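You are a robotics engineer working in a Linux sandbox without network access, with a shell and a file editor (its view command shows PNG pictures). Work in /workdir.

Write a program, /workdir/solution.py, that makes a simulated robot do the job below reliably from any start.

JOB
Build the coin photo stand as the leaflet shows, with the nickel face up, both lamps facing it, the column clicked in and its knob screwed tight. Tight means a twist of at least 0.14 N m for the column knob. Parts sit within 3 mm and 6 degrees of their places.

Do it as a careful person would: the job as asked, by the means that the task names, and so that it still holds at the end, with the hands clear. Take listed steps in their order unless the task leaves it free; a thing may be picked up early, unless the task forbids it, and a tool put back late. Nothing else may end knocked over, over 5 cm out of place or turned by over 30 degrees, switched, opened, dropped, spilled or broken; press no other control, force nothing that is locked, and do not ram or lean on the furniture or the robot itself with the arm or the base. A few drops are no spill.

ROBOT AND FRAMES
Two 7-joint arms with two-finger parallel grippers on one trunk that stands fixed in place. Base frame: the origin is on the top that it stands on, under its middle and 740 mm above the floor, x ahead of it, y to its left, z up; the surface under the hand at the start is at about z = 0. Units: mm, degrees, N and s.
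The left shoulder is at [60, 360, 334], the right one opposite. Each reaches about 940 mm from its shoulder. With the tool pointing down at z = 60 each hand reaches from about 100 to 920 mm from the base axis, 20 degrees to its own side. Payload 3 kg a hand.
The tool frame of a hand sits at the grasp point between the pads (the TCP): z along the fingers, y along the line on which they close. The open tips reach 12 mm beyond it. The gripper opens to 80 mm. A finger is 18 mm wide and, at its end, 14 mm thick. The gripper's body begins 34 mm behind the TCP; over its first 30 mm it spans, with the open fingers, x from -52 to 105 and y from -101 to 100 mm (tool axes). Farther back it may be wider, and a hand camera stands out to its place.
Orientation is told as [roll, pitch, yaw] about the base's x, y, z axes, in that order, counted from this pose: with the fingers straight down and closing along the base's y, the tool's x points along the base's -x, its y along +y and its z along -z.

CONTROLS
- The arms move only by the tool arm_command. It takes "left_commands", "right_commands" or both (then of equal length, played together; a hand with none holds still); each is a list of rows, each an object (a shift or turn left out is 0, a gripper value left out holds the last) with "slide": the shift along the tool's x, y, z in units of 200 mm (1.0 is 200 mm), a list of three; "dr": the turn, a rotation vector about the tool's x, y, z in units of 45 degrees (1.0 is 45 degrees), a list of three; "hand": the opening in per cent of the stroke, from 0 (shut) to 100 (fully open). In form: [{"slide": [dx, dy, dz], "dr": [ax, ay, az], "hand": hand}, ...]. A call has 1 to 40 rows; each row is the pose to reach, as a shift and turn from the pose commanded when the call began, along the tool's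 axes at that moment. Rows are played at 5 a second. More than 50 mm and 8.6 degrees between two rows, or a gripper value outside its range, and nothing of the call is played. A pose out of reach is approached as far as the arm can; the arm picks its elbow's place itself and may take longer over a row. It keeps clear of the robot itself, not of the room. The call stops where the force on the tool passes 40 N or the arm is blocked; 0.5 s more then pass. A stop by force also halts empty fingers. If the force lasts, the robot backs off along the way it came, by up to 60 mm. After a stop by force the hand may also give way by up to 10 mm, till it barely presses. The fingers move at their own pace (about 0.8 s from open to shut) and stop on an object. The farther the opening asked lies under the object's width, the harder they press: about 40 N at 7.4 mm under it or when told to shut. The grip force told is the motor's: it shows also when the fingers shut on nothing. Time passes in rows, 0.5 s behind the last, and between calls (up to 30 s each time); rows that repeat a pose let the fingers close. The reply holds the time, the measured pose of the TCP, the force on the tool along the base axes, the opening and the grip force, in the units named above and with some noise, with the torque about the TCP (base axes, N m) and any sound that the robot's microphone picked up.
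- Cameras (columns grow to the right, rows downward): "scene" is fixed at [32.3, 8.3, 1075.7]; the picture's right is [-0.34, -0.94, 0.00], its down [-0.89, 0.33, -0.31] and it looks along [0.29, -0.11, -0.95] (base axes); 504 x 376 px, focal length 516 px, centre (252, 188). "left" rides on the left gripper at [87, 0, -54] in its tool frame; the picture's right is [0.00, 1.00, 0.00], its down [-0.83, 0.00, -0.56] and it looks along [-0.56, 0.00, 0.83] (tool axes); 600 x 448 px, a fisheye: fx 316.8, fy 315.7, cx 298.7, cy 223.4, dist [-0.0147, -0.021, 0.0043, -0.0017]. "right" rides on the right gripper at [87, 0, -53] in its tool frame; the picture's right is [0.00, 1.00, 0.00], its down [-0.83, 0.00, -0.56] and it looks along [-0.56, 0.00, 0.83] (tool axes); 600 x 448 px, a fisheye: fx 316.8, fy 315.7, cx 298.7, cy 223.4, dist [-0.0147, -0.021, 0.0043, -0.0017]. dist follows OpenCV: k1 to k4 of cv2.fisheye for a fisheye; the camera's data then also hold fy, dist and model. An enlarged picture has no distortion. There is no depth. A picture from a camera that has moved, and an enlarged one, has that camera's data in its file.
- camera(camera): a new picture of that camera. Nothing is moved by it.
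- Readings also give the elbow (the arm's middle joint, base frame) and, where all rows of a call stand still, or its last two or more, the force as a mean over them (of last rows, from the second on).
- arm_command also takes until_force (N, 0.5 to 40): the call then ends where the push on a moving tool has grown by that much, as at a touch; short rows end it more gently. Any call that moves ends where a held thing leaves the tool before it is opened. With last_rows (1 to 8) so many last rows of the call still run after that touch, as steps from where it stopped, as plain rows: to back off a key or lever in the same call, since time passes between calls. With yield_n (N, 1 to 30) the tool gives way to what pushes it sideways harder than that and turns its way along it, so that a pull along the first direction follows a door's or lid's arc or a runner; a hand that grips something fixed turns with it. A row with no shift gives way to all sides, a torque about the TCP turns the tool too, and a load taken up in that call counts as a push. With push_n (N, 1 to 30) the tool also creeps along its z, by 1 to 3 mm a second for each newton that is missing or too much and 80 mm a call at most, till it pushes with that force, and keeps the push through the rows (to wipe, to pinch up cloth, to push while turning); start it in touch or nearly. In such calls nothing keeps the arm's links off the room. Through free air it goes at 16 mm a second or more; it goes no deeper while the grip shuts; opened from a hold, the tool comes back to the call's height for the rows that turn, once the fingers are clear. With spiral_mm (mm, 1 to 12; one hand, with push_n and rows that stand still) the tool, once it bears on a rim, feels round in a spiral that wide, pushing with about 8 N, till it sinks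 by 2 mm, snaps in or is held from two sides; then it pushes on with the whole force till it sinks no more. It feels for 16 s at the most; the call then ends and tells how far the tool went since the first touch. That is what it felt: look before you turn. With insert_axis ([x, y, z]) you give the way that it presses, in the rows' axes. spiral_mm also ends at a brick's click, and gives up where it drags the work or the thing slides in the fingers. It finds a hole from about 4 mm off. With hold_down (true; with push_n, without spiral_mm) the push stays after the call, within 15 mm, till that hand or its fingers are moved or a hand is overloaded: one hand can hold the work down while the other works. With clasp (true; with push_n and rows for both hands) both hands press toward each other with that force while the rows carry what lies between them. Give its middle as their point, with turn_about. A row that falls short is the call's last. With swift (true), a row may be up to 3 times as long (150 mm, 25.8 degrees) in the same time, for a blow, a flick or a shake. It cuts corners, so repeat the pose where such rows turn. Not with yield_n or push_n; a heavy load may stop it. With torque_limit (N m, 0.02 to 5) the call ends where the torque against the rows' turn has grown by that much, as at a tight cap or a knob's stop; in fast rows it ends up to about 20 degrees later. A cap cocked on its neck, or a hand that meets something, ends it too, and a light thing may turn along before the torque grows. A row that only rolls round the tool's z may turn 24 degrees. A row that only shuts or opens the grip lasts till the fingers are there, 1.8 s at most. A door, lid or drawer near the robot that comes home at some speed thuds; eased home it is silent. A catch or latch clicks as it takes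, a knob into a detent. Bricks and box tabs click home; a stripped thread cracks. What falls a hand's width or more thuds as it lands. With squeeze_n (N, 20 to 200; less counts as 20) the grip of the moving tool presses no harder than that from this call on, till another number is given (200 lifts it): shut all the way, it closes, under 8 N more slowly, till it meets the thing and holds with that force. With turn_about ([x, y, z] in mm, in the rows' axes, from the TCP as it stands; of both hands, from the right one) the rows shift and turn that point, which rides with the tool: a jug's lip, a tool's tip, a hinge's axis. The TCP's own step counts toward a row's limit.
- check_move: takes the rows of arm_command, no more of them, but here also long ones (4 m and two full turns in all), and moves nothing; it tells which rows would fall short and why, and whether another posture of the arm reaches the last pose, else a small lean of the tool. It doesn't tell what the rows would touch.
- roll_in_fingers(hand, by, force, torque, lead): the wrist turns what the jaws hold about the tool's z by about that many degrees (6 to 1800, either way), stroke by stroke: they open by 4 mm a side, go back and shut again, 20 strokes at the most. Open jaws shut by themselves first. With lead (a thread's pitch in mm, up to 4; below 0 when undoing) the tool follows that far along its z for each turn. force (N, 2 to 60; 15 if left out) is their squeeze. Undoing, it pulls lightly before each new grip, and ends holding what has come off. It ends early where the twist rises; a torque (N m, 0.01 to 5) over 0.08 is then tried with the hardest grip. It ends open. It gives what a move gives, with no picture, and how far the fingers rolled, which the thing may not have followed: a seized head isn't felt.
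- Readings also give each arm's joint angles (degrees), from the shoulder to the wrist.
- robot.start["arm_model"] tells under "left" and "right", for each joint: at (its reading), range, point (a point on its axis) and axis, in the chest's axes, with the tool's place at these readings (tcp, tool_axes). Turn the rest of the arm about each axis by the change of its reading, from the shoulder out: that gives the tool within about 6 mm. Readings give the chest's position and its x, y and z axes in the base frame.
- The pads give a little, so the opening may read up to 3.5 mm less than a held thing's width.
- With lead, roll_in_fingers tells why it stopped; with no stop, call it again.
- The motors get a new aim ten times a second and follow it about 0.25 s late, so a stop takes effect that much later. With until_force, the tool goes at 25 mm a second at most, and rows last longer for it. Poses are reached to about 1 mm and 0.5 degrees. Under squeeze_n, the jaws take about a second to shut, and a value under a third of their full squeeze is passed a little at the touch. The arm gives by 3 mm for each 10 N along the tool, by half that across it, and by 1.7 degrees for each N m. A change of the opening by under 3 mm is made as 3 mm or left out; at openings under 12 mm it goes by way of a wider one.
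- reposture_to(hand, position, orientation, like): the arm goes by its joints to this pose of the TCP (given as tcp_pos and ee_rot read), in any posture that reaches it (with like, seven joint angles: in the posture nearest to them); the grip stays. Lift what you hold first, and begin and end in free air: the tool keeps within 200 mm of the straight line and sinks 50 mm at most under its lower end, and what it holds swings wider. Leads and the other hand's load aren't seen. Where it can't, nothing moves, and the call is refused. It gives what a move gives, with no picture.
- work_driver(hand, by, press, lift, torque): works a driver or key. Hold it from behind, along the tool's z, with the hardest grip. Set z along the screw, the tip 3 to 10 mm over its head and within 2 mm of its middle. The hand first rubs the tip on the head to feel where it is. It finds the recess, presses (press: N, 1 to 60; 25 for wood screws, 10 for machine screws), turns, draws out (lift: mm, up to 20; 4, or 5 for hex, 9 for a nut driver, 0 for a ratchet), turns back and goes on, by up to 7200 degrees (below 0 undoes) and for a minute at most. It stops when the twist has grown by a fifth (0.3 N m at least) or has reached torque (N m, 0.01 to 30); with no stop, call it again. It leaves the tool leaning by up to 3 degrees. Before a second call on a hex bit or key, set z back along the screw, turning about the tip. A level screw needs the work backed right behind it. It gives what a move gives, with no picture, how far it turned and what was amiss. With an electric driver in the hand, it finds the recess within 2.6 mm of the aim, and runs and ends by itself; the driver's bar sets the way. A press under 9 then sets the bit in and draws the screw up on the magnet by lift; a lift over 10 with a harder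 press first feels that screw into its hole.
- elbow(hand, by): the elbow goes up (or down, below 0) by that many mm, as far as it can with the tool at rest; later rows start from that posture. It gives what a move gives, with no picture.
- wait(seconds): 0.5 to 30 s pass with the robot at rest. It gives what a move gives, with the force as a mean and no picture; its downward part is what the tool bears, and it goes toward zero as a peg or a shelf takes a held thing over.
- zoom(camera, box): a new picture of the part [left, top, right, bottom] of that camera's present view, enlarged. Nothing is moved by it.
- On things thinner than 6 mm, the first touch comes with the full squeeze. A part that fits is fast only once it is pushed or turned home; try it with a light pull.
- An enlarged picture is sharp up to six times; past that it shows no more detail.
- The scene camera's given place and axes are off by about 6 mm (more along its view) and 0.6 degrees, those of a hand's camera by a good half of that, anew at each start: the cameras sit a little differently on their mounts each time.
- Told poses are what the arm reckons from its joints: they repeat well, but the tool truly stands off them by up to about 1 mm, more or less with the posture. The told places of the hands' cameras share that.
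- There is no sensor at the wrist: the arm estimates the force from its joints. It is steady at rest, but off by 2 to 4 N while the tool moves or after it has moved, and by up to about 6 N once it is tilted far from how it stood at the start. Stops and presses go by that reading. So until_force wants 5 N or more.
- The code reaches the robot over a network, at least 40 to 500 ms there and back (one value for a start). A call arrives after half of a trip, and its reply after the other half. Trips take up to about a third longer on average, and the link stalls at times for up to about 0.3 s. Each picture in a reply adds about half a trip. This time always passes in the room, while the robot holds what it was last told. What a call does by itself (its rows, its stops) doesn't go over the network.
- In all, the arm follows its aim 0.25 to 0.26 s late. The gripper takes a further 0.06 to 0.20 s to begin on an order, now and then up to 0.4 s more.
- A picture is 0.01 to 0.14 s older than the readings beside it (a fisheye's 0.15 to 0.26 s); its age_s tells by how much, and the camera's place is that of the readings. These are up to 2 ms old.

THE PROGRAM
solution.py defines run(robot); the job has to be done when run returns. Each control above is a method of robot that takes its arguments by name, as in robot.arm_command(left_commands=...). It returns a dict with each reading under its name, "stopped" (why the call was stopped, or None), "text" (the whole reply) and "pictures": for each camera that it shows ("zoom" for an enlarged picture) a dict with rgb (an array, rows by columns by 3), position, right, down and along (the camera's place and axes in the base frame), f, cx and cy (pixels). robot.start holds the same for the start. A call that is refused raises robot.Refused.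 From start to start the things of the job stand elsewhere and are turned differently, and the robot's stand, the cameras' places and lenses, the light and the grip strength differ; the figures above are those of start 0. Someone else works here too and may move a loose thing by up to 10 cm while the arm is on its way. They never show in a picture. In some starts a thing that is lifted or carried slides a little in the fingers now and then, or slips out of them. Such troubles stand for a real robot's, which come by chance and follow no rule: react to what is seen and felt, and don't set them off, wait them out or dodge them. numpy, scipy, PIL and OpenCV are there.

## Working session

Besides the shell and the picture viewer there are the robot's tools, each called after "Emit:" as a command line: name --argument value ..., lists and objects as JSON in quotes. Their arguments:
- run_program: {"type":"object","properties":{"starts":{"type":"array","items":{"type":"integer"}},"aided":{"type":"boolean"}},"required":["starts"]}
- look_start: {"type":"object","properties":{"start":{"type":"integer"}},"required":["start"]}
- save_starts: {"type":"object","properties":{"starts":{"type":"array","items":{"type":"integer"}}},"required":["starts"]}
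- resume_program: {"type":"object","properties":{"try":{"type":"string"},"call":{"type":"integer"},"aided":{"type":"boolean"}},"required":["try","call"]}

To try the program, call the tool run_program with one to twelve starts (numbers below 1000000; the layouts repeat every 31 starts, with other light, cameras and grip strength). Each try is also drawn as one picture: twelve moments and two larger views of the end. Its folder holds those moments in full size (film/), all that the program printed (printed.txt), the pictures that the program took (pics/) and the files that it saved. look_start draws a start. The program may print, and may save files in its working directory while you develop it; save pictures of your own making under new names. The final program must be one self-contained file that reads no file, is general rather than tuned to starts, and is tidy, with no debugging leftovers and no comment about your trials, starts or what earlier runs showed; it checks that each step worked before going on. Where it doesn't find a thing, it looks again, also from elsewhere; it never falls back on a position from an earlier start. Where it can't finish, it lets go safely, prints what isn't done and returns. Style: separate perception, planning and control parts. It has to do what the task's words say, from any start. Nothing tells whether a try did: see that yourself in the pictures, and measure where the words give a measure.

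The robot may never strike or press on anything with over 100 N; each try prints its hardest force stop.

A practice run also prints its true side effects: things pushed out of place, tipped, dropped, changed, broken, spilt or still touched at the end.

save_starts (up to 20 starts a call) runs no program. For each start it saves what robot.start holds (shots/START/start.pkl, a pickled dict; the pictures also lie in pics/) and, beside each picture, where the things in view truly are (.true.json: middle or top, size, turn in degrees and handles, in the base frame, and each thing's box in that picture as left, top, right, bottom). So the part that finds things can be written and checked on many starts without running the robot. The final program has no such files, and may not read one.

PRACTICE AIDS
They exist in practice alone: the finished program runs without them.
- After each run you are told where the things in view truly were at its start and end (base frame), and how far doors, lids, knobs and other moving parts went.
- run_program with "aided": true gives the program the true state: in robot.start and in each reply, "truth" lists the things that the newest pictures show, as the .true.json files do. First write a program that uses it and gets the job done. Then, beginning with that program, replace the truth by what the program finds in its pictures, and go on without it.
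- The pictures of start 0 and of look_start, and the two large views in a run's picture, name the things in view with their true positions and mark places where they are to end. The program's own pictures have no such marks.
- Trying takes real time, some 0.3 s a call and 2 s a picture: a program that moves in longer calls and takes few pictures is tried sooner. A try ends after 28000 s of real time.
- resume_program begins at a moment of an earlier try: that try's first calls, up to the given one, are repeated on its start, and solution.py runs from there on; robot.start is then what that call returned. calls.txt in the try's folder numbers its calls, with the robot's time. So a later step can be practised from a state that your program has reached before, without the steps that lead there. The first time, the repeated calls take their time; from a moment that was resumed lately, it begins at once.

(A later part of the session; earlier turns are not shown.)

```bash
cd /workdir && wc -l src/*.py && cat build.sh && ls dev && cat src/i_task.py
```

```text
   260 src/a_geometry.py
   185 src/b_shapes.py
   206 src/c_view.py
   183 src/d_detect.py
   122 src/e_track.py
    88 src/f_kin.py
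   544 src/g_plan.py
   185 src/h_control.py
   435 src/i_task.py
  2208 total
#!/bin/sh
cd /workdir; cat src/*.py > dev/sol.py; cat dev/sol.py dev/tail.py > solution.py
bound.pkl
cache.py
cal.pkl
cam0.py
common.py
cs.pkl
cs.py
det.py
edit.py
ev.sh
fd2.py
fd3.py
fd4.py
fd5.py
fitdims.py
grid.py
kin.py
l.py
lg.sh
lib0.py
m.png
m1.py
m2.png
mem.py
mont.py
o1.txt
o2.txt
ov.py
ov0.png
ov1.png
pl.py
pl_a.txt
pl_b.txt
pr.py
pr2.py
probe1.py
show.py
sol.py
solution_backup.py
src_bak_022
t1.py
t10.py
t2.py
t3.py
t4.py
t5.py
t6.py
t7.py
t7b.py
t8.py
t9.pkl
t9.py
tail.py
vw.py
why.py
world0.pkl
world1.pkl
world10.pkl
world12.pkl
world13.pkl
world2.pkl
world3.pkl
world4.pkl
world5.pkl
world6.pkl
world8.pkl
world9.pkl


# ======================================================================================
# Control: looking round
# ======================================================================================

CLEAR_HEIGHT = 330.0
# Places of the left tool (x, y, yaw, pitch) from which its camera overlooks the table.
SURVEYS = (((393, 430, 0, 20), (484, 300, 0, 33), (350, 170, 0, 17), (452, 30, 0, 28)),
           ((330, 400, -40, 5), (520, 380, -60, 15), (480, 150, -120, 10), (300, 60, -60, 10)))
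SEARCH_ORDER = (BASE, LEAFLET, STAGE_BOARD, CAMERA_BOARD, ARM, SPACER, STAGE, COLUMN, CAMERA, TUBE, CAPSULE,
                KNOB, LAMP)


def note(*words):
    pass


def detail(thing):
    return thing.centre, thing.shape.radius + 8


class Scout:
    """Moves the hands' cameras about and keeps the model of the world up to date."""

    def __init__(self, robot):
        self.world = World()
        self.arms = {side: Arm(robot, side, self.world) for side in SIDES}
        self.arm = self.arms["left"]

    def use(self, side):
        """Makes one arm the working arm; the other gets out of its way."""
        for arm in self.arms.values():
            if arm.side != side:
                arm.park()
        self.arm = self.arms[side]
        return self.arm

    def survey(self, stations):
        """Views of the whole table from above."""
        views = []
        for side in sorted(SIDES, key=lambda side: side != self.arm.side):
            arm, sign = self.use(side), SIDES[side]
            for x, y, yaw, pitch in stations:
                tool = shift(x, sign * y, 318) @ turn(Z, sign * yaw) @ turn(Y, pitch) @ DOWN
                posture = best_posture(side, tool, [], self.world.obstacles(side), arm.posture)[0]
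                if posture is not None:
                    arm.travel(tool, posture)
                    views += arm.look()
        return views

    def view(self, thing, earlier, details=1):
        """Views of a thing from a good place that differs from the earlier ones."""
        arm = self.arm
        for tool, posture in plan_look(self.world, arm.side, arm.posture, thing, earlier):
            with suppress(NoWay):
                arm.travel(tool, posture)
                return arm.look(*[detail(thing)] * details)
        return []

    def missing(self):
        return [kind for kind in SEARCH_ORDER if self.world.count(kind) < max(1, STEPS.count(kind))]

    def search(self, views, hints=()):
        """Looks in some views for all things whose place isn't known."""
        world = self.world
        for kind in self.missing():
            wanted = max(1, STEPS.count(kind)) - world.count(kind)
            for score, thing in find(kind, views, world.things, wanted, hints):
                note("found", kind.name, score, thing.centre, thing.pose[:3, 2])
                world.add(thing)

    def explore(self):
        """Finds all things, and how the cameras sit on their mounts."""
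        world = self.world
        for arm in self.arms.values():
            arm.go(raised(arm.tool, max(0, CLEAR_HEIGHT - arm.tool[2, 3])))
        views = []
        for stations in SURVEYS:
            views += self.survey(stations)
            if not world.count(BASE):
                world.things = [thing for _, thing in find(BASE, views, [])]
                for base in world.things:
                    calibrate(base, views, (8, 5, 3, 2, 1.2, 0.8))
            self.search(views)
            if not self.missing():
                break
        if not world.count(BASE) or not world.count(LEAFLET):
            raise Setback("the stand's base or the leaflet can't be found")
        world.wall, world.unexplored = find_wall(views), [LOW_LAYER] * bool(self.missing())
        base = world.the(BASE)
        for side in sorted(SIDES, key=lambda side: side != self.arm.side):
            self.use(side)
            close = []
            for _ in range(3):
                close += self.view(base, close)
            views += close
        calibrate(base, views, (2, 1.2, 0.8, 0.5, 0.35), world.blockers(base))
        self.search(views)
        world.unexplored = []
        for part in world.loose_parts():
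            part.views = best_views(part.kind, part.centre, views, 6)
            measure(part, part.views, world.blockers(part))
            if part.kind is LAMP:
                turn_lamp_right(part, views, world.blockers(part))

    def track_base(self, views):
        """Follows the base if it has been nudged; raises if it has been moved further."""
        base = self.world.the(BASE)
        trial = base.at(base.pose)
        support = measure_base(trial, views, self.world.blockers(base))
        note("base", support, pose_to_twist(inverse(base.pose) @ trial.pose))
        if support < 0.42:
            raise Misplaced(base)
        self.world.move_base(trial.pose)

    def check_others(self, views, known):
        """Raises if a wide view shows that some other part has been moved."""
        for part in self.world.movable_parts():
            if part is not known and has_left(part, views[:1], self.world.blockers(part)):
                if part.seat is not None:
                    self.track_base(views[:1])
                raise Misplaced(part)

    def search_seats(self, lost):
        """Looks for a lost part in and over the seats that it was near."""
        world, kind = self.world, lost.kind
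        for seat in world.free_seats(kind) if world.count(BASE) else ():
            goal, views = Thing(kind, world.seat_pose(seat)), []
            if kind in self.missing() and length((goal.centre - lost.centre)[:2]) < 110:
                for _ in range(2):
                    views += self.view(goal, views)
                part = find_at_seat(kind, goal.pose, views, world.blockers())
                if part:
                    world.add(part)
                    if is_home(part, goal.pose) and kind not in FASTENED:
                        part.pose, part.seat = goal.pose, seat

    def find_again(self, lost=None):
        """Looks for what is missing: first round where it was last seen, then all over the table."""
        world, views = self.world, []
        world.unexplored = [LOW_LAYER]
        if lost:
            world.forget(lost)
            self.search_seats(lost)
        for stations in (None, *SURVEYS)[not lost:]:
            if not self.missing():
                break
            if stations:
                views += self.survey(stations)
            for _ in range(0 if stations else 3):
                views += self.view(Thing(SURROUNDINGS, pose(lost.centre * (1, 1, 0))), views, 0)
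            for part in world.loose_parts():
                if has_left(part, views, world.blockers(part)):
                    world.forget(part)
            self.search(views, [lost.centre] if lost else [])
        world.unexplored = []


# ======================================================================================
# Control: the job
# ======================================================================================

HOVER = 9.0
SEATED = 1.5
GENTLE = 14.0
FIRM = 36.0
KNOB_TORQUE, KNOB_LEAD = 0.22, 1.0
ATTEMPTS = 12


class Builder(Scout):
    """Carries out the leaflet's steps."""

    def __init__(self, robot):
        super().__init__(robot)
        self.grasp = None       # the grasp that the hand is at or on its way to
        self.lost = None        # a thing that was found missing from its place

    def build(self):
        """Works till the stand is seen complete; raises if a step fails too often."""
        self.explore()
        attempts = Counter()
        while attempts[steps := self.world.undone()] < ATTEMPTS:
            note("==", steps[0].name if steps else "review", attempts[steps])
            try:
                self.withdraw()
                self.find_what_is_needed()
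                if not self.world.undone():
                    return self.review()
                self.advance(attempts[steps])
            except Misplaced as error:
                note("SETBACK", error)
                self.lost = error.thing
            except Setback as error:
                note("SETBACK", error)
                if self.grasp:
                    self.world.failures.append((self.grasp, np.inf if isinstance(error, NoWay) else 4))
            attempts[steps] += 1
        raise Setback("a step failed too often")

    def find_what_is_needed(self):
        world, lost = self.world, self.lost
        self.grasp = self.lost = None
        if lost or not world.count(BASE) or world.undone() and not world.next_parts():
            self.find_again(lost)
        if not world.count(BASE) or world.undone() and not world.next_parts():
            raise Setback("a part can't be found")

    def review(self):
        """Looks once more at the parts that stand free on the base."""
        for part in self.world.parts():
            if part.kind in (TUBE, LAMP):
                self.confirm(part, self.view(part, []))

    def advance(self, attempt):
        """Takes the next part to its seat or nearer to it; if it is shut in, moves its neighbour instead."""
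        parts = self.world.next_parts()
        part, needed = parts[attempt // 3 % len(parts)], max(0.3, 0.48 - 0.05 * attempt)
        transfer = self.fetch(part, plan_transfer, needed)
        if transfer is None:
            neighbour = in_the_way(self.world, part)
            transfer = neighbour and self.fetch(neighbour, plan_moving, needed)
        if transfer is None:
            raise Setback(f"there is no way to grasp the {part.kind.name}")
        self.deliver(transfer)

    def withdraw(self):
        """After a setback, sets down what the hand holds and lifts the hand off the work."""
        arm, part = self.arm, self.arm.held
        if part:
            if spare_room(arm.tool[None], arm.opening, arm.load, self.world.obstacles(arm.side, part)).min() < 15:
                arm.move(raised(arm.tool, 25 + self.world.depth(part)), SLOW)
            self.check_hold()
            transfer = plan_putting_away(self.world, part, arm.side, Hold(0, arm.width + 1, inverse(arm.hold)))
            if transfer is None:
                raise Setback(f"there is no place for the {part.kind.name}")
            self.deliver(transfer)
        if arm.opening < 8:
            arm.open(30)
        if spare_room(arm.tool[None], arm.opening, None, self.world.obstacles(arm.side)).min() < 12:
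            arm.move(pose(40 * way_out(arm.tool)) @ arm.tool, SLOW)

    def inspect(self, part, views, needed):
        """Refines a part's pose with new views, if they show that it is still there."""
        blockers = self.world.blockers(part)
        trial = part.at(part.pose)
        support = measure(trial, views, blockers)
        note("inspect", support, trial.centre - part.centre)
        if support < needed or length(trial.centre - part.centre) > 8:
            raise Misplaced(part)
        self.check_others(views, part)
        if length(trial.centre - part.centre) > 3:
            part.pose, part.views = trial.pose, []
        part.views = views + part.views[:4]
        measure(part, part.views, blockers)

    def examine(self, part, needed):
        """Looks at a part from near; from two sides unless it lies flat."""
        seen = []
        for index in range(2):
            views = self.view(part, seen) if index == 0 or not is_flat(part) else []
            if views:
                self.inspect(part, views, needed)
                seen += views
        if part.kind is LAMP:
            turn_lamp_right(part, part.views, self.world.blockers(part))

    def fetch(self, part, planner, needed):
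        """Takes a part up; returns the transfer that is planned for it, or None if there is none."""
        def plan(method, cost_of_change):
            unroll(part)
            return method(self.world, part, {side: cost_of_change * (side != self.arm.side) for side in SIDES})

        draft = plan(plan_usual, 1.5)
        if draft:
            self.use(draft.pick.side)
        self.examine(part, needed)
        transfer = plan(planner, 5)
        if transfer:
            note("plan", transfer.pick.side, transfer.cost, "tilts", angle_between(transfer.pick.tool[:3, 2], -Z), angle_between(transfer.place.tool[:3, 2], -Z), "seat" if transfer.seat is not None else transfer.goal[:3, 3])
            self.pick_up(part, transfer.pick, transfer.hold, needed)
        return transfer

    def pick_up(self, part, pick, hold, needed):
        arm, self.grasp = self.use(pick.side), pick
        approach, depth = inverse(part.pose) @ pick.tool, self.world.depth(part)
        arm.open(pick.opening)
        arm.travel(pose(APPROACH * way_out(pick.tool)) @ pick.tool, pick.posture)
        self.inspect(part, arm.look(detail(part)), needed)
        tool = part.pose @ approach
        arm.go(pose((APPROACH - 5) * way_out(tool)) @ tool, SLOW)
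        if not arm.move(tool, SLOW, until_force=10) or apart(arm.tool, tool) > 4:
            raise Setback("the fingers met something")
        try:
            arm.take(part, hold.width, tool @ inverse(hold.tool))
        except Setback:
            arm.open(pick.opening + 6)
            raise
        part.views = []
        if depth and not arm.move(raised(arm.commanded, depth), SLOW, until_force=12):
            arm.open(pick.opening)
            raise Setback(f"the {part.kind.name} is stuck in its seat")
        arm.go(raised(arm.commanded, 30), SLOW)
        arm.go(raised(arm.commanded, 30))

    def check_hold(self):
        """Measures how the part sits in the fingers; returns the views."""
        arm, part = self.arm, self.arm.held
        views = arm.look((part.pose[:3, 3], length(part.shape.high[:2]) + 14), detail(part))
        before = arm.hold
        support = measure_held(part, arm.tool, views, self.world.blockers(part))
        arm.hold = inverse(arm.tool) @ part.pose
        note("held", support, pose_to_twist(arm.hold @ inverse(before)))
        return views

    def aim(self, transfer):
        """Measures the held part and its seat in the same views; returns the part's goal."""
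        world, part, views = self.world, self.arm.held, self.check_hold()
        if transfer.seat is None:
            return transfer.goal
        self.track_base(views)
        self.check_others(views, part)
        seat = world.seat_pose(transfer.seat)
        if part.kind is CAMERA:
            guide = world.the(ARM)
            support = fit_pose(guide, views, (2, 1.2, 0.7, 0.45), guide.pose, (1.5, 1.5, 0.3, 0.3, 0.3, 2), world.blockers(guide))
            note("guide", support, pose_to_twist(inverse(world.seat_pose(guide.seat)) @ guide.pose))
            seat[:2, 3] = (guide.pose @ inverse(guide.seat) @ transfer.seat)[:2, 3]
        return min((seat @ twin for twin in part.kind.twins), key=lambda goal: np.abs(goal - transfer.goal)[:3, :3].sum())

    def lower(self, goal, entry):
        """Lowers the held part onto or into its goal till it meets something."""
        arm, part = self.arm, self.arm.held
        arm.go(raised(goal, entry + 5) @ inverse(arm.hold), SLOW)
        miss = (goal[:3, 3] - part.pose[:3, 3]) * (1, 1, 0)
        note("miss", miss)
        line = pose(miss * (np.abs(miss) > 0.6)) @ goal @ inverse(arm.hold)
        if arm.move(raised(line, entry - 12 if entry > 7 else -7), CREEP, until_force=9) and entry > 7:
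            arm.move(raised(line, -7), 4, until_force=11)
        note("down", pose_to_twist(inverse(goal) @ part.pose))

    def insert(self, transfer):
        """Brings the held part home; returns its goal, or None if it doesn't go in."""
        arm, part, kind = self.arm, self.arm.held, self.arm.held.kind

        def gap():
            return part.pose[2, 3] - goal[2, 3] - kind.thread

        goal = self.aim(transfer)
        arm.go(raised(goal, kind.entry + HOVER) @ inverse(arm.hold), SLOW)
        goal, arm.heard, stalls = self.aim(transfer), "", 0
        self.lower(goal, kind.entry)
        while gap() > SEATED and stalls < 2:
            before = gap()
            if stalls and before > max(SEATED + 1, kind.entry - kind.thread - 4):
                arm.press(GENTLE, 8, spiral_mm=3)
            else:
                arm.press(kind.push if stalls else GENTLE, 8 + int(before / 3))
            self.check_hold()
            stalls = 0 if gap() < before - 1.5 else stalls + 1
            note("gap", pose_to_twist(inverse(goal) @ part.pose))
        if kind is COLUMN and (gap() < 6 or "snap" in arm.heard):
            return goal if self.click_in() else None
        return goal if gap() < SEATED + 1 else None

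    def click_in(self):
        """Pushes the column home; returns whether it was heard to click."""
        arm = self.arm
        for _ in range(2):
            if "snap" not in arm.heard:
                arm.press(COLUMN.push, 8)
        if "snap" not in arm.heard:
            arm.move(raised(arm.tool, -20), CREEP, until_force=FIRM)
        return "snap" in arm.heard

    def tighten(self):
        """Screws the knob down; returns whether it got tight."""
        arm = self.arm
        lowest = arm.tool[2, 3] - KNOB.thread - 4
        for _ in range(8):
            arm.screw(KNOB_TORQUE, KNOB_LEAD)
            if "torque asked for" in arm.text or arm.tool[2, 3] < lowest:
                break
        return "torque asked for" in arm.text

    def confirm(self, part, views):
        """Raises unless a part is seen in its seat; before that, it looks from other sides."""
        for look_again in (True, True, False):
            seen = find_at_seat(part.kind, part.pose, views, self.world.blockers(part))
            if seen and is_home(seen, part.pose):
                return self.check_others(views, part)
            views = views + (self.view(part, views) if look_again else [])
        raise Misplaced(part)

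    def deliver(self, transfer):
        """Carries the held part to its seat or to a place to set it down, and lets it go there."""
        arm, part, self.grasp = self.arm, self.arm.held, transfer.place
        entry = part.kind.entry if transfer.seat is not None else 0
        like = posture_near(arm.side, raised(transfer.place.tool, entry + 28), transfer.place.posture)
        arm.travel(raised(transfer.goal, entry + 28) @ inverse(arm.hold), like)
        if transfer.seat is None:
            goal = self.aim(transfer)
            self.lower(goal, 0)
        else:
            for _ in range(3):
                goal = self.insert(transfer)
                if goal is not None:
                    break
                arm.go(raised(arm.tool, transfer.goal[2, 3] + entry + 22 - part.pose[2, 3]), SLOW)
            else:
                raise Setback(f"the {part.kind.name} doesn't go in")
        tight = part.kind is not KNOB or transfer.seat is None or self.tighten()
        arm.open(transfer.place.opening)
        part.pose = settled(part.at(goal)) if transfer.seat is None else goal
        if tight and transfer.seat is not None:
            part.seat, self.world.failures = transfer.seat, []
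        arm.go(pose(25 * way_out(arm.tool)) @ arm.tool, SLOW)
        arm.go(pose(30 * way_out(arm.tool)) @ arm.commanded)
        if part.seat is not None and part.kind not in FASTENED:
            self.confirm(part, arm.look(detail(part)))


def run(robot):
    builder = Builder(robot)
    try:
        builder.build()
        print("The stand is built.")
    except Setback as error:
        undone = [kind.name for kind in builder.world.undone()] or ["the last check"]
        print(f"Stopped: {error}. Not done: {', '.join(undone)}.")
        with suppress(Setback):
            builder.withdraw()
    with suppress(Setback):
        builder.arm.park()
```

```bash
cd /workdir && cat src/a_geometry.py src/b_shapes.py
```

```text
"""Builds the coin photo stand from its leaflet with two arms and their hand cameras.

The file has five parts: geometry, the shapes of the things, perception, planning and control.
Lengths are in mm, angles in degrees, poses are 4 x 4 matrices in the robot's base frame.
"""
import itertools
from collections import Counter
from contextlib import suppress
from dataclasses import dataclass
from functools import cached_property, lru_cache
from typing import NamedTuple

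import cv2
import numpy as np
from numpy.linalg import inv as inverse
from scipy import ndimage
from scipy.spatial.transform import Rotation

# ======================================================================================
# Geometry
# ======================================================================================

X, Y, Z = np.eye(3)


def pose(position=(0, 0, 0), rotation=np.eye(3)):
    matrix = np.eye(4)
    matrix[:3, :3], matrix[:3, 3] = rotation, position
    return matrix


def shift(x=0.0, y=0.0, z=0.0):
    return pose((x, y, z))


def turn(axis, degrees=1.0):
    return pose(rotation=cv2.Rodrigues(np.radians(degrees) * np.asarray(axis, float))[0])


def transform(matrix, points):
    return points @ matrix[:3, :3].T + matrix[:3, 3]


def length(vectors):
    return np.sqrt(np.einsum("...i,...i", vectors, vectors))


def unit(vectors):
    return vectors / (length(vectors)[..., None] + 1e-12)


def cross(a, b):
    return a[..., [1, 2, 0]] * b[..., [2, 0, 1]] - a[..., [2, 0, 1]] * b[..., [1, 2, 0]]


def rotation_vector(matrix):
    return Rotation.from_matrix(matrix[:3, :3]).as_rotvec(degrees=True)


def angle_between(a, b):
    return np.degrees(np.arccos(np.clip(np.sum(unit(a) * unit(b), axis=-1), -1, 1)))


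def twist_to_pose(twist):
    """The motion given by a shift and a rotation vector."""
    return shift(*twist[:3]) @ turn(twist[3:])


def pose_to_twist(matrix):
    return np.concatenate([matrix[:3, 3], rotation_vector(matrix)])


def apart(first, second):
    """The largest difference between two poses, in mm or degrees."""
    return np.abs(pose_to_twist(inverse(first) @ second)).max()


def align(start, goal):
    """The smallest rotation that takes one direction into another."""
    return turn(unit(cross(start, goal)), angle_between(start, goal))


def about(point, motion):
    """A motion that is carried out round a point instead of round the origin."""
    return pose(point) @ motion @ pose(-np.asarray(point))


class Prism(NamedTuple):
    """An upright box with half sizes a and b or, without b, a cylinder of radius a."""
    a: float
    b: float | None
    z0: float
    z1: float
    x: float = 0.0
    y: float = 0.0
    bevel: float = 0.0
    colours: tuple = ()

    def outline(self, step, inset=0.0):
        """Points round the cross-section and the tangents there."""
        if self.b is None:
            count = max(12, int(2 * np.pi * self.a / step))
            angles = np.linspace(0, 2 * np.pi, count, endpoint=False)
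            radial = np.stack([np.cos(angles), np.sin(angles), 0 * angles], 1)
            return (self.a - inset) * radial + (self.x, self.y, 0), cross(Z, radial)
        points, tangents = [], []
        for out, reach, along, half in ((X, self.a, Y, self.b), (Y, self.b, X, self.a)):
            steps = spread(-half + 1, half - 1, step)[:, None] * along + (self.x, self.y, 0)
            points += [steps + side * (reach - inset) * out for side in (1, -1)]
            tangents += [np.broadcast_to(along, steps.shape)] * 2
        return np.concatenate(points), np.concatenate(tangents)

    def corners(self, inset=0.0):
        """The corners of the cross-section; for a cylinder, points round it."""
        if self.b is None:
            return self.outline(self.a / 3, inset)[0]
        signs = np.array([(1, 1, 0), (-1, 1, 0), (-1, -1, 0), (1, -1, 0)])
        return signs * (self.a - inset, self.b - inset, 0) + (self.x, self.y, 0)

    def vertices(self):
        return np.concatenate([self.corners() + z * Z for z in (self.z0, self.z1)])

    def rims(self):
        """Points along the borders of both ends."""
        ring = np.concatenate([self.corners(), self.outline(15)[0]])
        return np.concatenate([ring + z * Z for z in (self.z0, self.z1)])

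    def surface(self, step):
        """Points on the faces, about a step apart and clear of the edges."""
        ring = self.outline(step)[0]
        sides = [ring + z * Z for z in spread(self.z0, self.z1, step)]
        ends = np.array([(self.x + x, self.y + y, z) for z in (self.z0, self.z1)
                         for x in spread(-self.a, self.a, step)
                         for y in spread(-(self.b or self.a), self.b or self.a, step)])
        return np.concatenate([*sides, ends[self.distance(ends) < 0.01]])

    def distance(self, points):
        """The signed distance of points from the prism."""
        x, y = np.abs(points[..., 0] - self.x), np.abs(points[..., 1] - self.y)
        dz = np.maximum(self.z0 - points[..., 2], points[..., 2] - self.z1)
        gaps = (np.hypot(x, y) - self.a, dz) if self.b is None else (x - self.a, y - self.b, dz)
        outside = np.sqrt(sum(np.maximum(gap, 0) ** 2 for gap in gaps))
        return outside + np.minimum(np.maximum.reduce(gaps), 0)

    def chord(self, points, eye):
        """How much of the line from each point to an eye lies inside, as a fraction."""
        x, y, z = (points - (self.x, self.y, (self.z0 + self.z1) / 2)).T
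        dx, dy, dz = (eye - points + 1e-7).T
        spans = [(-z / dz, (self.z1 - self.z0) / 2 / abs(dz))]
        if self.b is None:
            square = dx * dx + dy * dy
            middle = -(x * dx + y * dy) / square
            rest = middle * middle - (x * x + y * y - self.a ** 2) / square
            spans.append((middle, np.sqrt(np.maximum(rest, 0))))
        else:
            spans += [(-x / dx, self.a / abs(dx)), (-y / dy, self.b / abs(dy))]
        enter, leave = 0, 1
        for middle, half in spans:
            enter, leave = np.maximum(enter, middle - half), np.minimum(leave, middle + half)
        return np.maximum(leave - enter, 0)


def spread(low, high, step):
    """Evenly spaced values between two limits, about a step apart."""
    count = max(2, round((high - low) / step))
    return low + (np.arange(count) + 0.5) * (high - low) / count


class Shape:
    """A rigid shape: solid prisms less holes."""

    def __init__(self, solids, holes=(), step=2.5):
        self.solids, self.holes, self.step = solids, holes, step
        self.vertices = np.concatenate([solid.vertices() for solid in solids])
        self.low, self.high = self.vertices.min(0), self.vertices.max(0)
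        self.centre = (self.low + self.high) / 2
        self.radius = length(self.vertices - self.centre).max()

    @cached_property
    def lines(self):
        lines = [line for solid in self.solids for line in self._outer_edges(solid)]
        lines += [line for hole in self.holes for line in self._inner_edges(hole)]
        return [np.concatenate(column) for column in zip(*lines)]

    @cached_property
    def skin(self):
        """Points on the faces and, for each, the index of its solid."""
        points = [solid.surface(2 * self.step) for solid in self.solids]
        owners = np.concatenate([np.full(len(some), index) for index, some in enumerate(points)])
        points = np.concatenate(points)
        keep = np.ones(len(points), bool)
        for hole in self.holes:
            keep &= (hole.distance(points) > 0.5) | (owners > 0) & (points[:, 2] < hole.z1 - 1)
        return points[keep], owners[keep]

    def _outer_edges(self, solid):
        """For each edge of a solid: its sharp corner, the middle of its bevel, its direction."""
        inset = solid.bevel / 2
        sharp, tangents = solid.outline(self.step)
        blunt = solid.outline(self.step, inset)[0]
        lines = [(sharp + z * Z, blunt + (z + way * inset) * Z, tangents)
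                 for z, way in ((solid.z0, 1), (solid.z1, -1))]
        if solid.b is not None:
            heights = spread(solid.z0 + 1, solid.z1 - 1, self.step)[:, None] * Z
            lines += [(corner + heights, inner + heights, np.broadcast_to(Z, heights.shape))
                      for corner, inner in zip(solid.corners(), solid.corners(inset))]
        return lines

    def _inner_edges(self, hole):
        """The edges of a hole: its floor and the foot of the bevel round its mouth."""
        wall, tangents = hole.outline(self.step)
        return [(wall + hole.z0 * Z, wall + hole.z0 * Z, tangents),
                (wall + hole.z1 * Z, wall + (hole.z1 - hole.bevel) * Z, tangents)]

    def edges(self, eye):
        """The edge points that can be seen from an eye, and the edges' directions there."""
        lines = [self.lines]
        for solid in self.solids:
            to_eye = eye[:2] - (solid.x, solid.y)
            if solid.b is None and np.hypot(*to_eye) > solid.a:
                heights = spread(solid.z0 + 1, solid.z1 - 1, self.step)[:, None] * Z
                swing = np.arccos(solid.a / np.hypot(*to_eye))
                for angle in np.arctan2(to_eye[1], to_eye[0]) + (swing * np.array([1, -1])):
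                    side = heights + (solid.x + solid.a * np.cos(angle),
                                      solid.y + solid.a * np.sin(angle), 0)
                    lines.append((side, side, np.broadcast_to(Z, side.shape)))
        sharp, blunt, tangents = (np.concatenate(column) for column in zip(*lines))
        seen = ~self.hides(sharp, eye)
        return blunt[seen], tangents[seen]

    def hides(self, points, eye, thickness=0.5):
        inside = sum(solid.chord(points, eye) for solid in self.solids)
        inside = inside - sum(hole.chord(points, eye) for hole in self.holes)
        return inside * length(eye - points) > thickness

    def distance(self, points):
        """The signed distance from the shape with its holes filled."""
        return np.minimum.reduce([solid.distance(points) for solid in self.solids])


@dataclass(eq=False)
class Body:
    """A shape at a place."""
    shape: Shape
    pose: np.ndarray

    @property
    def centre(self):
        return transform(self.pose, self.shape.centre)

    def distance(self, points):
        return self.shape.distance(transform(inverse(self.pose), points))

    def edges(self, eye):
        """The edge points that can be seen from an eye and their directions, in the body's own frame."""
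        return self.shape.edges(transform(inverse(self.pose), eye))

    def hides(self, points, eye, thickness=0.5):
        back = inverse(self.pose)
        return self.shape.hides(transform(back, points), transform(back, eye), thickness)


# ======================================================================================
# The things of the job
# ======================================================================================

WOOD, FELT, BLACK, GREY, WHITE, RED, PLUM, BLUE = range(8)
DOWN = turn(Y, 180)


class Grip(NamedTuple):
    """A way to hold a part: from above, at a point of it, closing across a width."""
    point: tuple
    width: float
    heading: float = 0.0
    tilts: tuple = (0, 15, -15, 30, -30)
    cost: float = 0.0


@dataclass(eq=False)
class Kind:
    """A kind of thing: its shape, how it can rest and, for a part, how it is fitted."""
    name: str
    shape: Shape
    symmetry: int = 1           # in how many headings it is the same
    rests: tuple = (np.eye(4),)
    rare_rests: tuple = ()      # those that it takes only after a fall
    reversible: bool = False    # whether it is the same upside down
    grips: tuple = ()
    seats: tuple = ()           # its places in the frame of the stand's base
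    entry: int = 0              # the way from the first touch down to the seat
    thread: float = 0.0         # the part of that way which it has to be screwed
    push: float = 20.0          # the most force that it is pushed home with
    squeeze: float = 40.0
    bulk: Shape | None = None   # what to keep clear of, where that is more than the shape

    @property
    def round(self):
        return self.symmetry > 4

    @cached_property
    def paint(self):
        """Points on the faces that don't mirror, with how well each colour suits them."""
        suits = np.zeros((len(self.shape.solids), BLUE + 1))
        for row, solid in zip(suits, self.shape.solids):
            row[list(solid.colours)] = 0.6
            row[list(solid.colours[:1])] = 1
        points, owners = self.shape.skin
        painted = suits[owners].any(1)
        for index, solid in enumerate(self.shape.solids):
            painted &= (owners >= index) | (solid.distance(points) > 0.5)
        return (points[painted], suits[owners[painted]]) if painted.any() else None

    @cached_property
    def twins(self):
        """The turns about its axis after which it is the same."""
        return [turn(Z, 360 * step / self.symmetry) for step in range(self.symmetry)]


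class Thing(Body):
    """A thing of the job at its place."""

    def __init__(self, kind, place):
        super().__init__(kind.shape, place)
        self.kind, self.seat = kind, None
        self.views = []         # those that show it at this place

    @property
    def bulk(self):
        return Body(self.kind.bulk or self.shape, self.pose)

    def at(self, place):
        return Thing(self.kind, place)


ROUND = 24
UPRIGHT, ON_SIDE, ON_HEAD = np.eye(4), turn(X, 90), turn(X, 180)
STEEP = (0, *(side * tilt for tilt in (15, 30, 45, 60, 75, 90) for side in (1, -1)))

BASE = Kind("base", Shape(
    [Prism(100, 85, 0, 24, bevel=0.8, colours=(GREY, BLACK)),
     Prism(22, 22, 24, 40, 0, 55, 0.8, (GREY, BLACK))],
    [Prism(10.3, 10.3, 6, 40, 0, 55, 1.2), Prism(24.5, None, 18, 24, 0, -22, 1.0),
     Prism(4.3, 10.3, 10, 24, 66, -22, 1.0), Prism(4.3, 10.3, 10, 24, -66, -22, 1.0)], step=4))

STAGE = Kind(
    "coin stage",
    Shape([Prism(24, None, 0, 20, bevel=1.0, colours=(BLACK, GREY)),
           Prism(15.4, None, 16, 16.1, colours=(PLUM,))],
          [Prism(15.5, None, 16, 20, bevel=1.2)]),
    ROUND, (UPRIGHT,), (ON_SIDE, ON_HEAD), grips=(Grip((0, 0, 20), 48, tilts=STEEP),),
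    seats=(shift(0, -22, 18),), entry=6)

CAPSULE = Kind(
    "nickel capsule",
    Shape([Prism(15, None, 0, 10, bevel=0.3, colours=(WHITE, WOOD))],
          [Prism(10.5, None, 9.6, 10)], step=2),
    ROUND, (UPRIGHT,), (ON_SIDE,), grips=(Grip((0, 0, 16.6), 30, tilts=STEEP),),
    seats=(shift(0, -22, 34),), entry=4, squeeze=25)

TUBE = Kind(
    "diffuser tube",
    Shape([Prism(28, None, 0, 40, colours=(WHITE, WOOD, GREY))], [Prism(24.8, None, 0, 40, bevel=1)]),
    ROUND, (UPRIGHT,), (ON_SIDE,), True, (Grip((0, 0, 30), 56, tilts=STEEP),),
    seats=(shift(0, -22, 24),), entry=14, squeeze=20)

LAMP = Kind(
    "lamp",
    Shape([Prism(18, 8, 14, 72, bevel=1.0, colours=(BLACK,)), Prism(10, 4, 0, 14),
           Prism(15.5, 0.2, 26, 68, 0, 8.2, colours=(WHITE, WOOD))]),
    1, (UPRIGHT, ON_SIDE, turn(X, -90), turn(Y, 90), turn(Y, -90)), (ON_HEAD,),
    grips=tuple(Grip((0, 0, 57), width, heading, STEEP)
                for width, heading in ((16, 0), (16, 180), (36, 90), (36, 270))),
    seats=(shift(66, -22, 10) @ turn(Z, 90), shift(-66, -22, 10) @ turn(Z, -90)), entry=14, push=30,
    squeeze=60)

COLUMN = Kind(
    "column", Shape([Prism(10, 10, 0, 130, bevel=0.6), Prism(2.9, None, 130, 143)]),
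    4, (UPRIGHT,), (ON_SIDE,), grips=(Grip((0, 0, 116), 20, tilts=STEEP),),
    seats=(shift(0, 55, 6),), entry=34, push=30, squeeze=70)

SPACER = Kind(
    "spacer",
    Shape([Prism(16, 16, 0, 75, colours=(BLUE, BLACK))], [Prism(10.5, 10.5, 0, 75, bevel=1.2)]),
    4, (UPRIGHT, ON_SIDE), (), True, (Grip((0, 0, 77), 32), Grip((0, 0, 61), 32, tilts=STEEP)),
    seats=(shift(0, 55, 40),), entry=96)

ARM = Kind(
    "camera arm",
    Shape([Prism(22, 60, 0, 20, colours=(RED, PLUM))],
          [Prism(10.5, 10.5, 0, 20, 0, 40, 1.0), Prism(16.8, None, 0, 20, 0, -37, 1.0)]),
    1, (UPRIGHT,), (turn(Y, 90),), True,
    tuple(Grip((0, y, 15), 44, heading, cost=cost)
          for y, cost in ((22, 0), (38, 1), (4, 1)) for heading in (90, 270)),
    seats=(shift(0, 15, 115),), entry=21)

KNOB = Kind(
    "knob",
    Shape([Prism(16.9, None, 0, 15.5, colours=(BLACK,)), Prism(16, None, 15.5, 18, colours=(BLACK,))],
          step=2),
    ROUND, (UPRIGHT,), (ON_SIDE,), grips=(Grip((0, 0, 15), 34, tilts=STEEP),),
    seats=(shift(0, 55, 135),), entry=14, thread=7)

CAMERA = Kind(
    "macro camera",
    Shape([Prism(16, None, 0, 45, bevel=0.6, colours=(BLACK,)),
           Prism(20, None, 45, 53, colours=(BLACK,)), Prism(20.1, None, 53, 67),
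           Prism(20, None, 67, 78, colours=(BLACK,)), Prism(17, None, 78, 81, colours=(BLACK, GREY))]),
    ROUND, (UPRIGHT, turn(X, 85)), (ON_HEAD,), grips=(Grip((0, 0, 64), 40, tilts=STEEP),),
    seats=(shift(0, -22, 89),), entry=46)

STEPS = (STAGE, CAPSULE, TUBE, LAMP, LAMP, COLUMN, SPACER, ARM, KNOB, CAMERA)
FASTENED = (COLUMN, KNOB)       # these have to be clicked in or screwed down

BOARD_TOP = 8.0
COLUMN_HOLDER = shift(-65, 70, BOARD_TOP)


def board(name, a, b, holders, holes=()):
    """A parts board: felt with a wooden rim, and holders on it."""
    return Kind(name, Shape([Prism(a - 4, b - 4, 0, BOARD_TOP, colours=(FELT,)), *holders], holes, 5),
                bulk=Shape([Prism(a, b, 0, BOARD_TOP), *holders]))


STAGE_BOARD = board("stage parts board", 105, 110,
                    [Prism(16.5, 10.5, BOARD_TOP, 22.5, -50, y, colours=(WOOD,)) for y in (5, 70)])
CAMERA_BOARD = board("camera parts board", 110, 120, [Prism(17, 17, BOARD_TOP, 28, -65, 70, colours=(WOOD,))],
                     [Prism(10.8, 10.8, BOARD_TOP, 28, -65, 70)])
LEAFLET = Kind("leaflet", Shape([Prism(210, 0.5, 0, 297, colours=(WHITE, GREY))], step=8),
               rests=(turn(X, -27),), bulk=Shape([Prism(214, 88, 0, 301, 0, 84)]))
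SURROUNDINGS = Kind("surroundings", Shape([Prism(100, None, 0, 20)], step=20))
NEAREST_WALL = -585.0

ROBOT_FEET = Body(Shape([Prism(50, 45, 0, 1100), *(prism for y in (360, -360) for prism in (
    Prism(80, 98, 0, 150, -20, y), Prism(96, None, 0, 150, 60, y), Prism(80, None, 0, 400, 60, y)))]), np.eye(4))
PAD = np.array([(x, 0, z) for x in spread(-9, 9, 1) for z in spread(-8, 12, 1)])
PALM = Shape([Prism(20, 12.6, -60, -34, 0, y) for y in spread(-101, 101, 25)])
WRIST = Shape([Prism(30, 101, -100, -60), Prism(18, 18, -84, -43, 94), Prism(30, 18, -130, -64, 56),
               Prism(14, 20, -88, -45, -38), Prism(46, None, -160, -100), Prism(30, 92, -145, -100)])


def fingers(opening):
    return Shape([prism for side in (1, -1) for prism in (
        Prism(9, 7, -8, 12, 0, side * (opening / 2 + 7)),
        Prism(11, 14.5, -34, -8, 0, side * (opening / 2 + 14.5)))])
```

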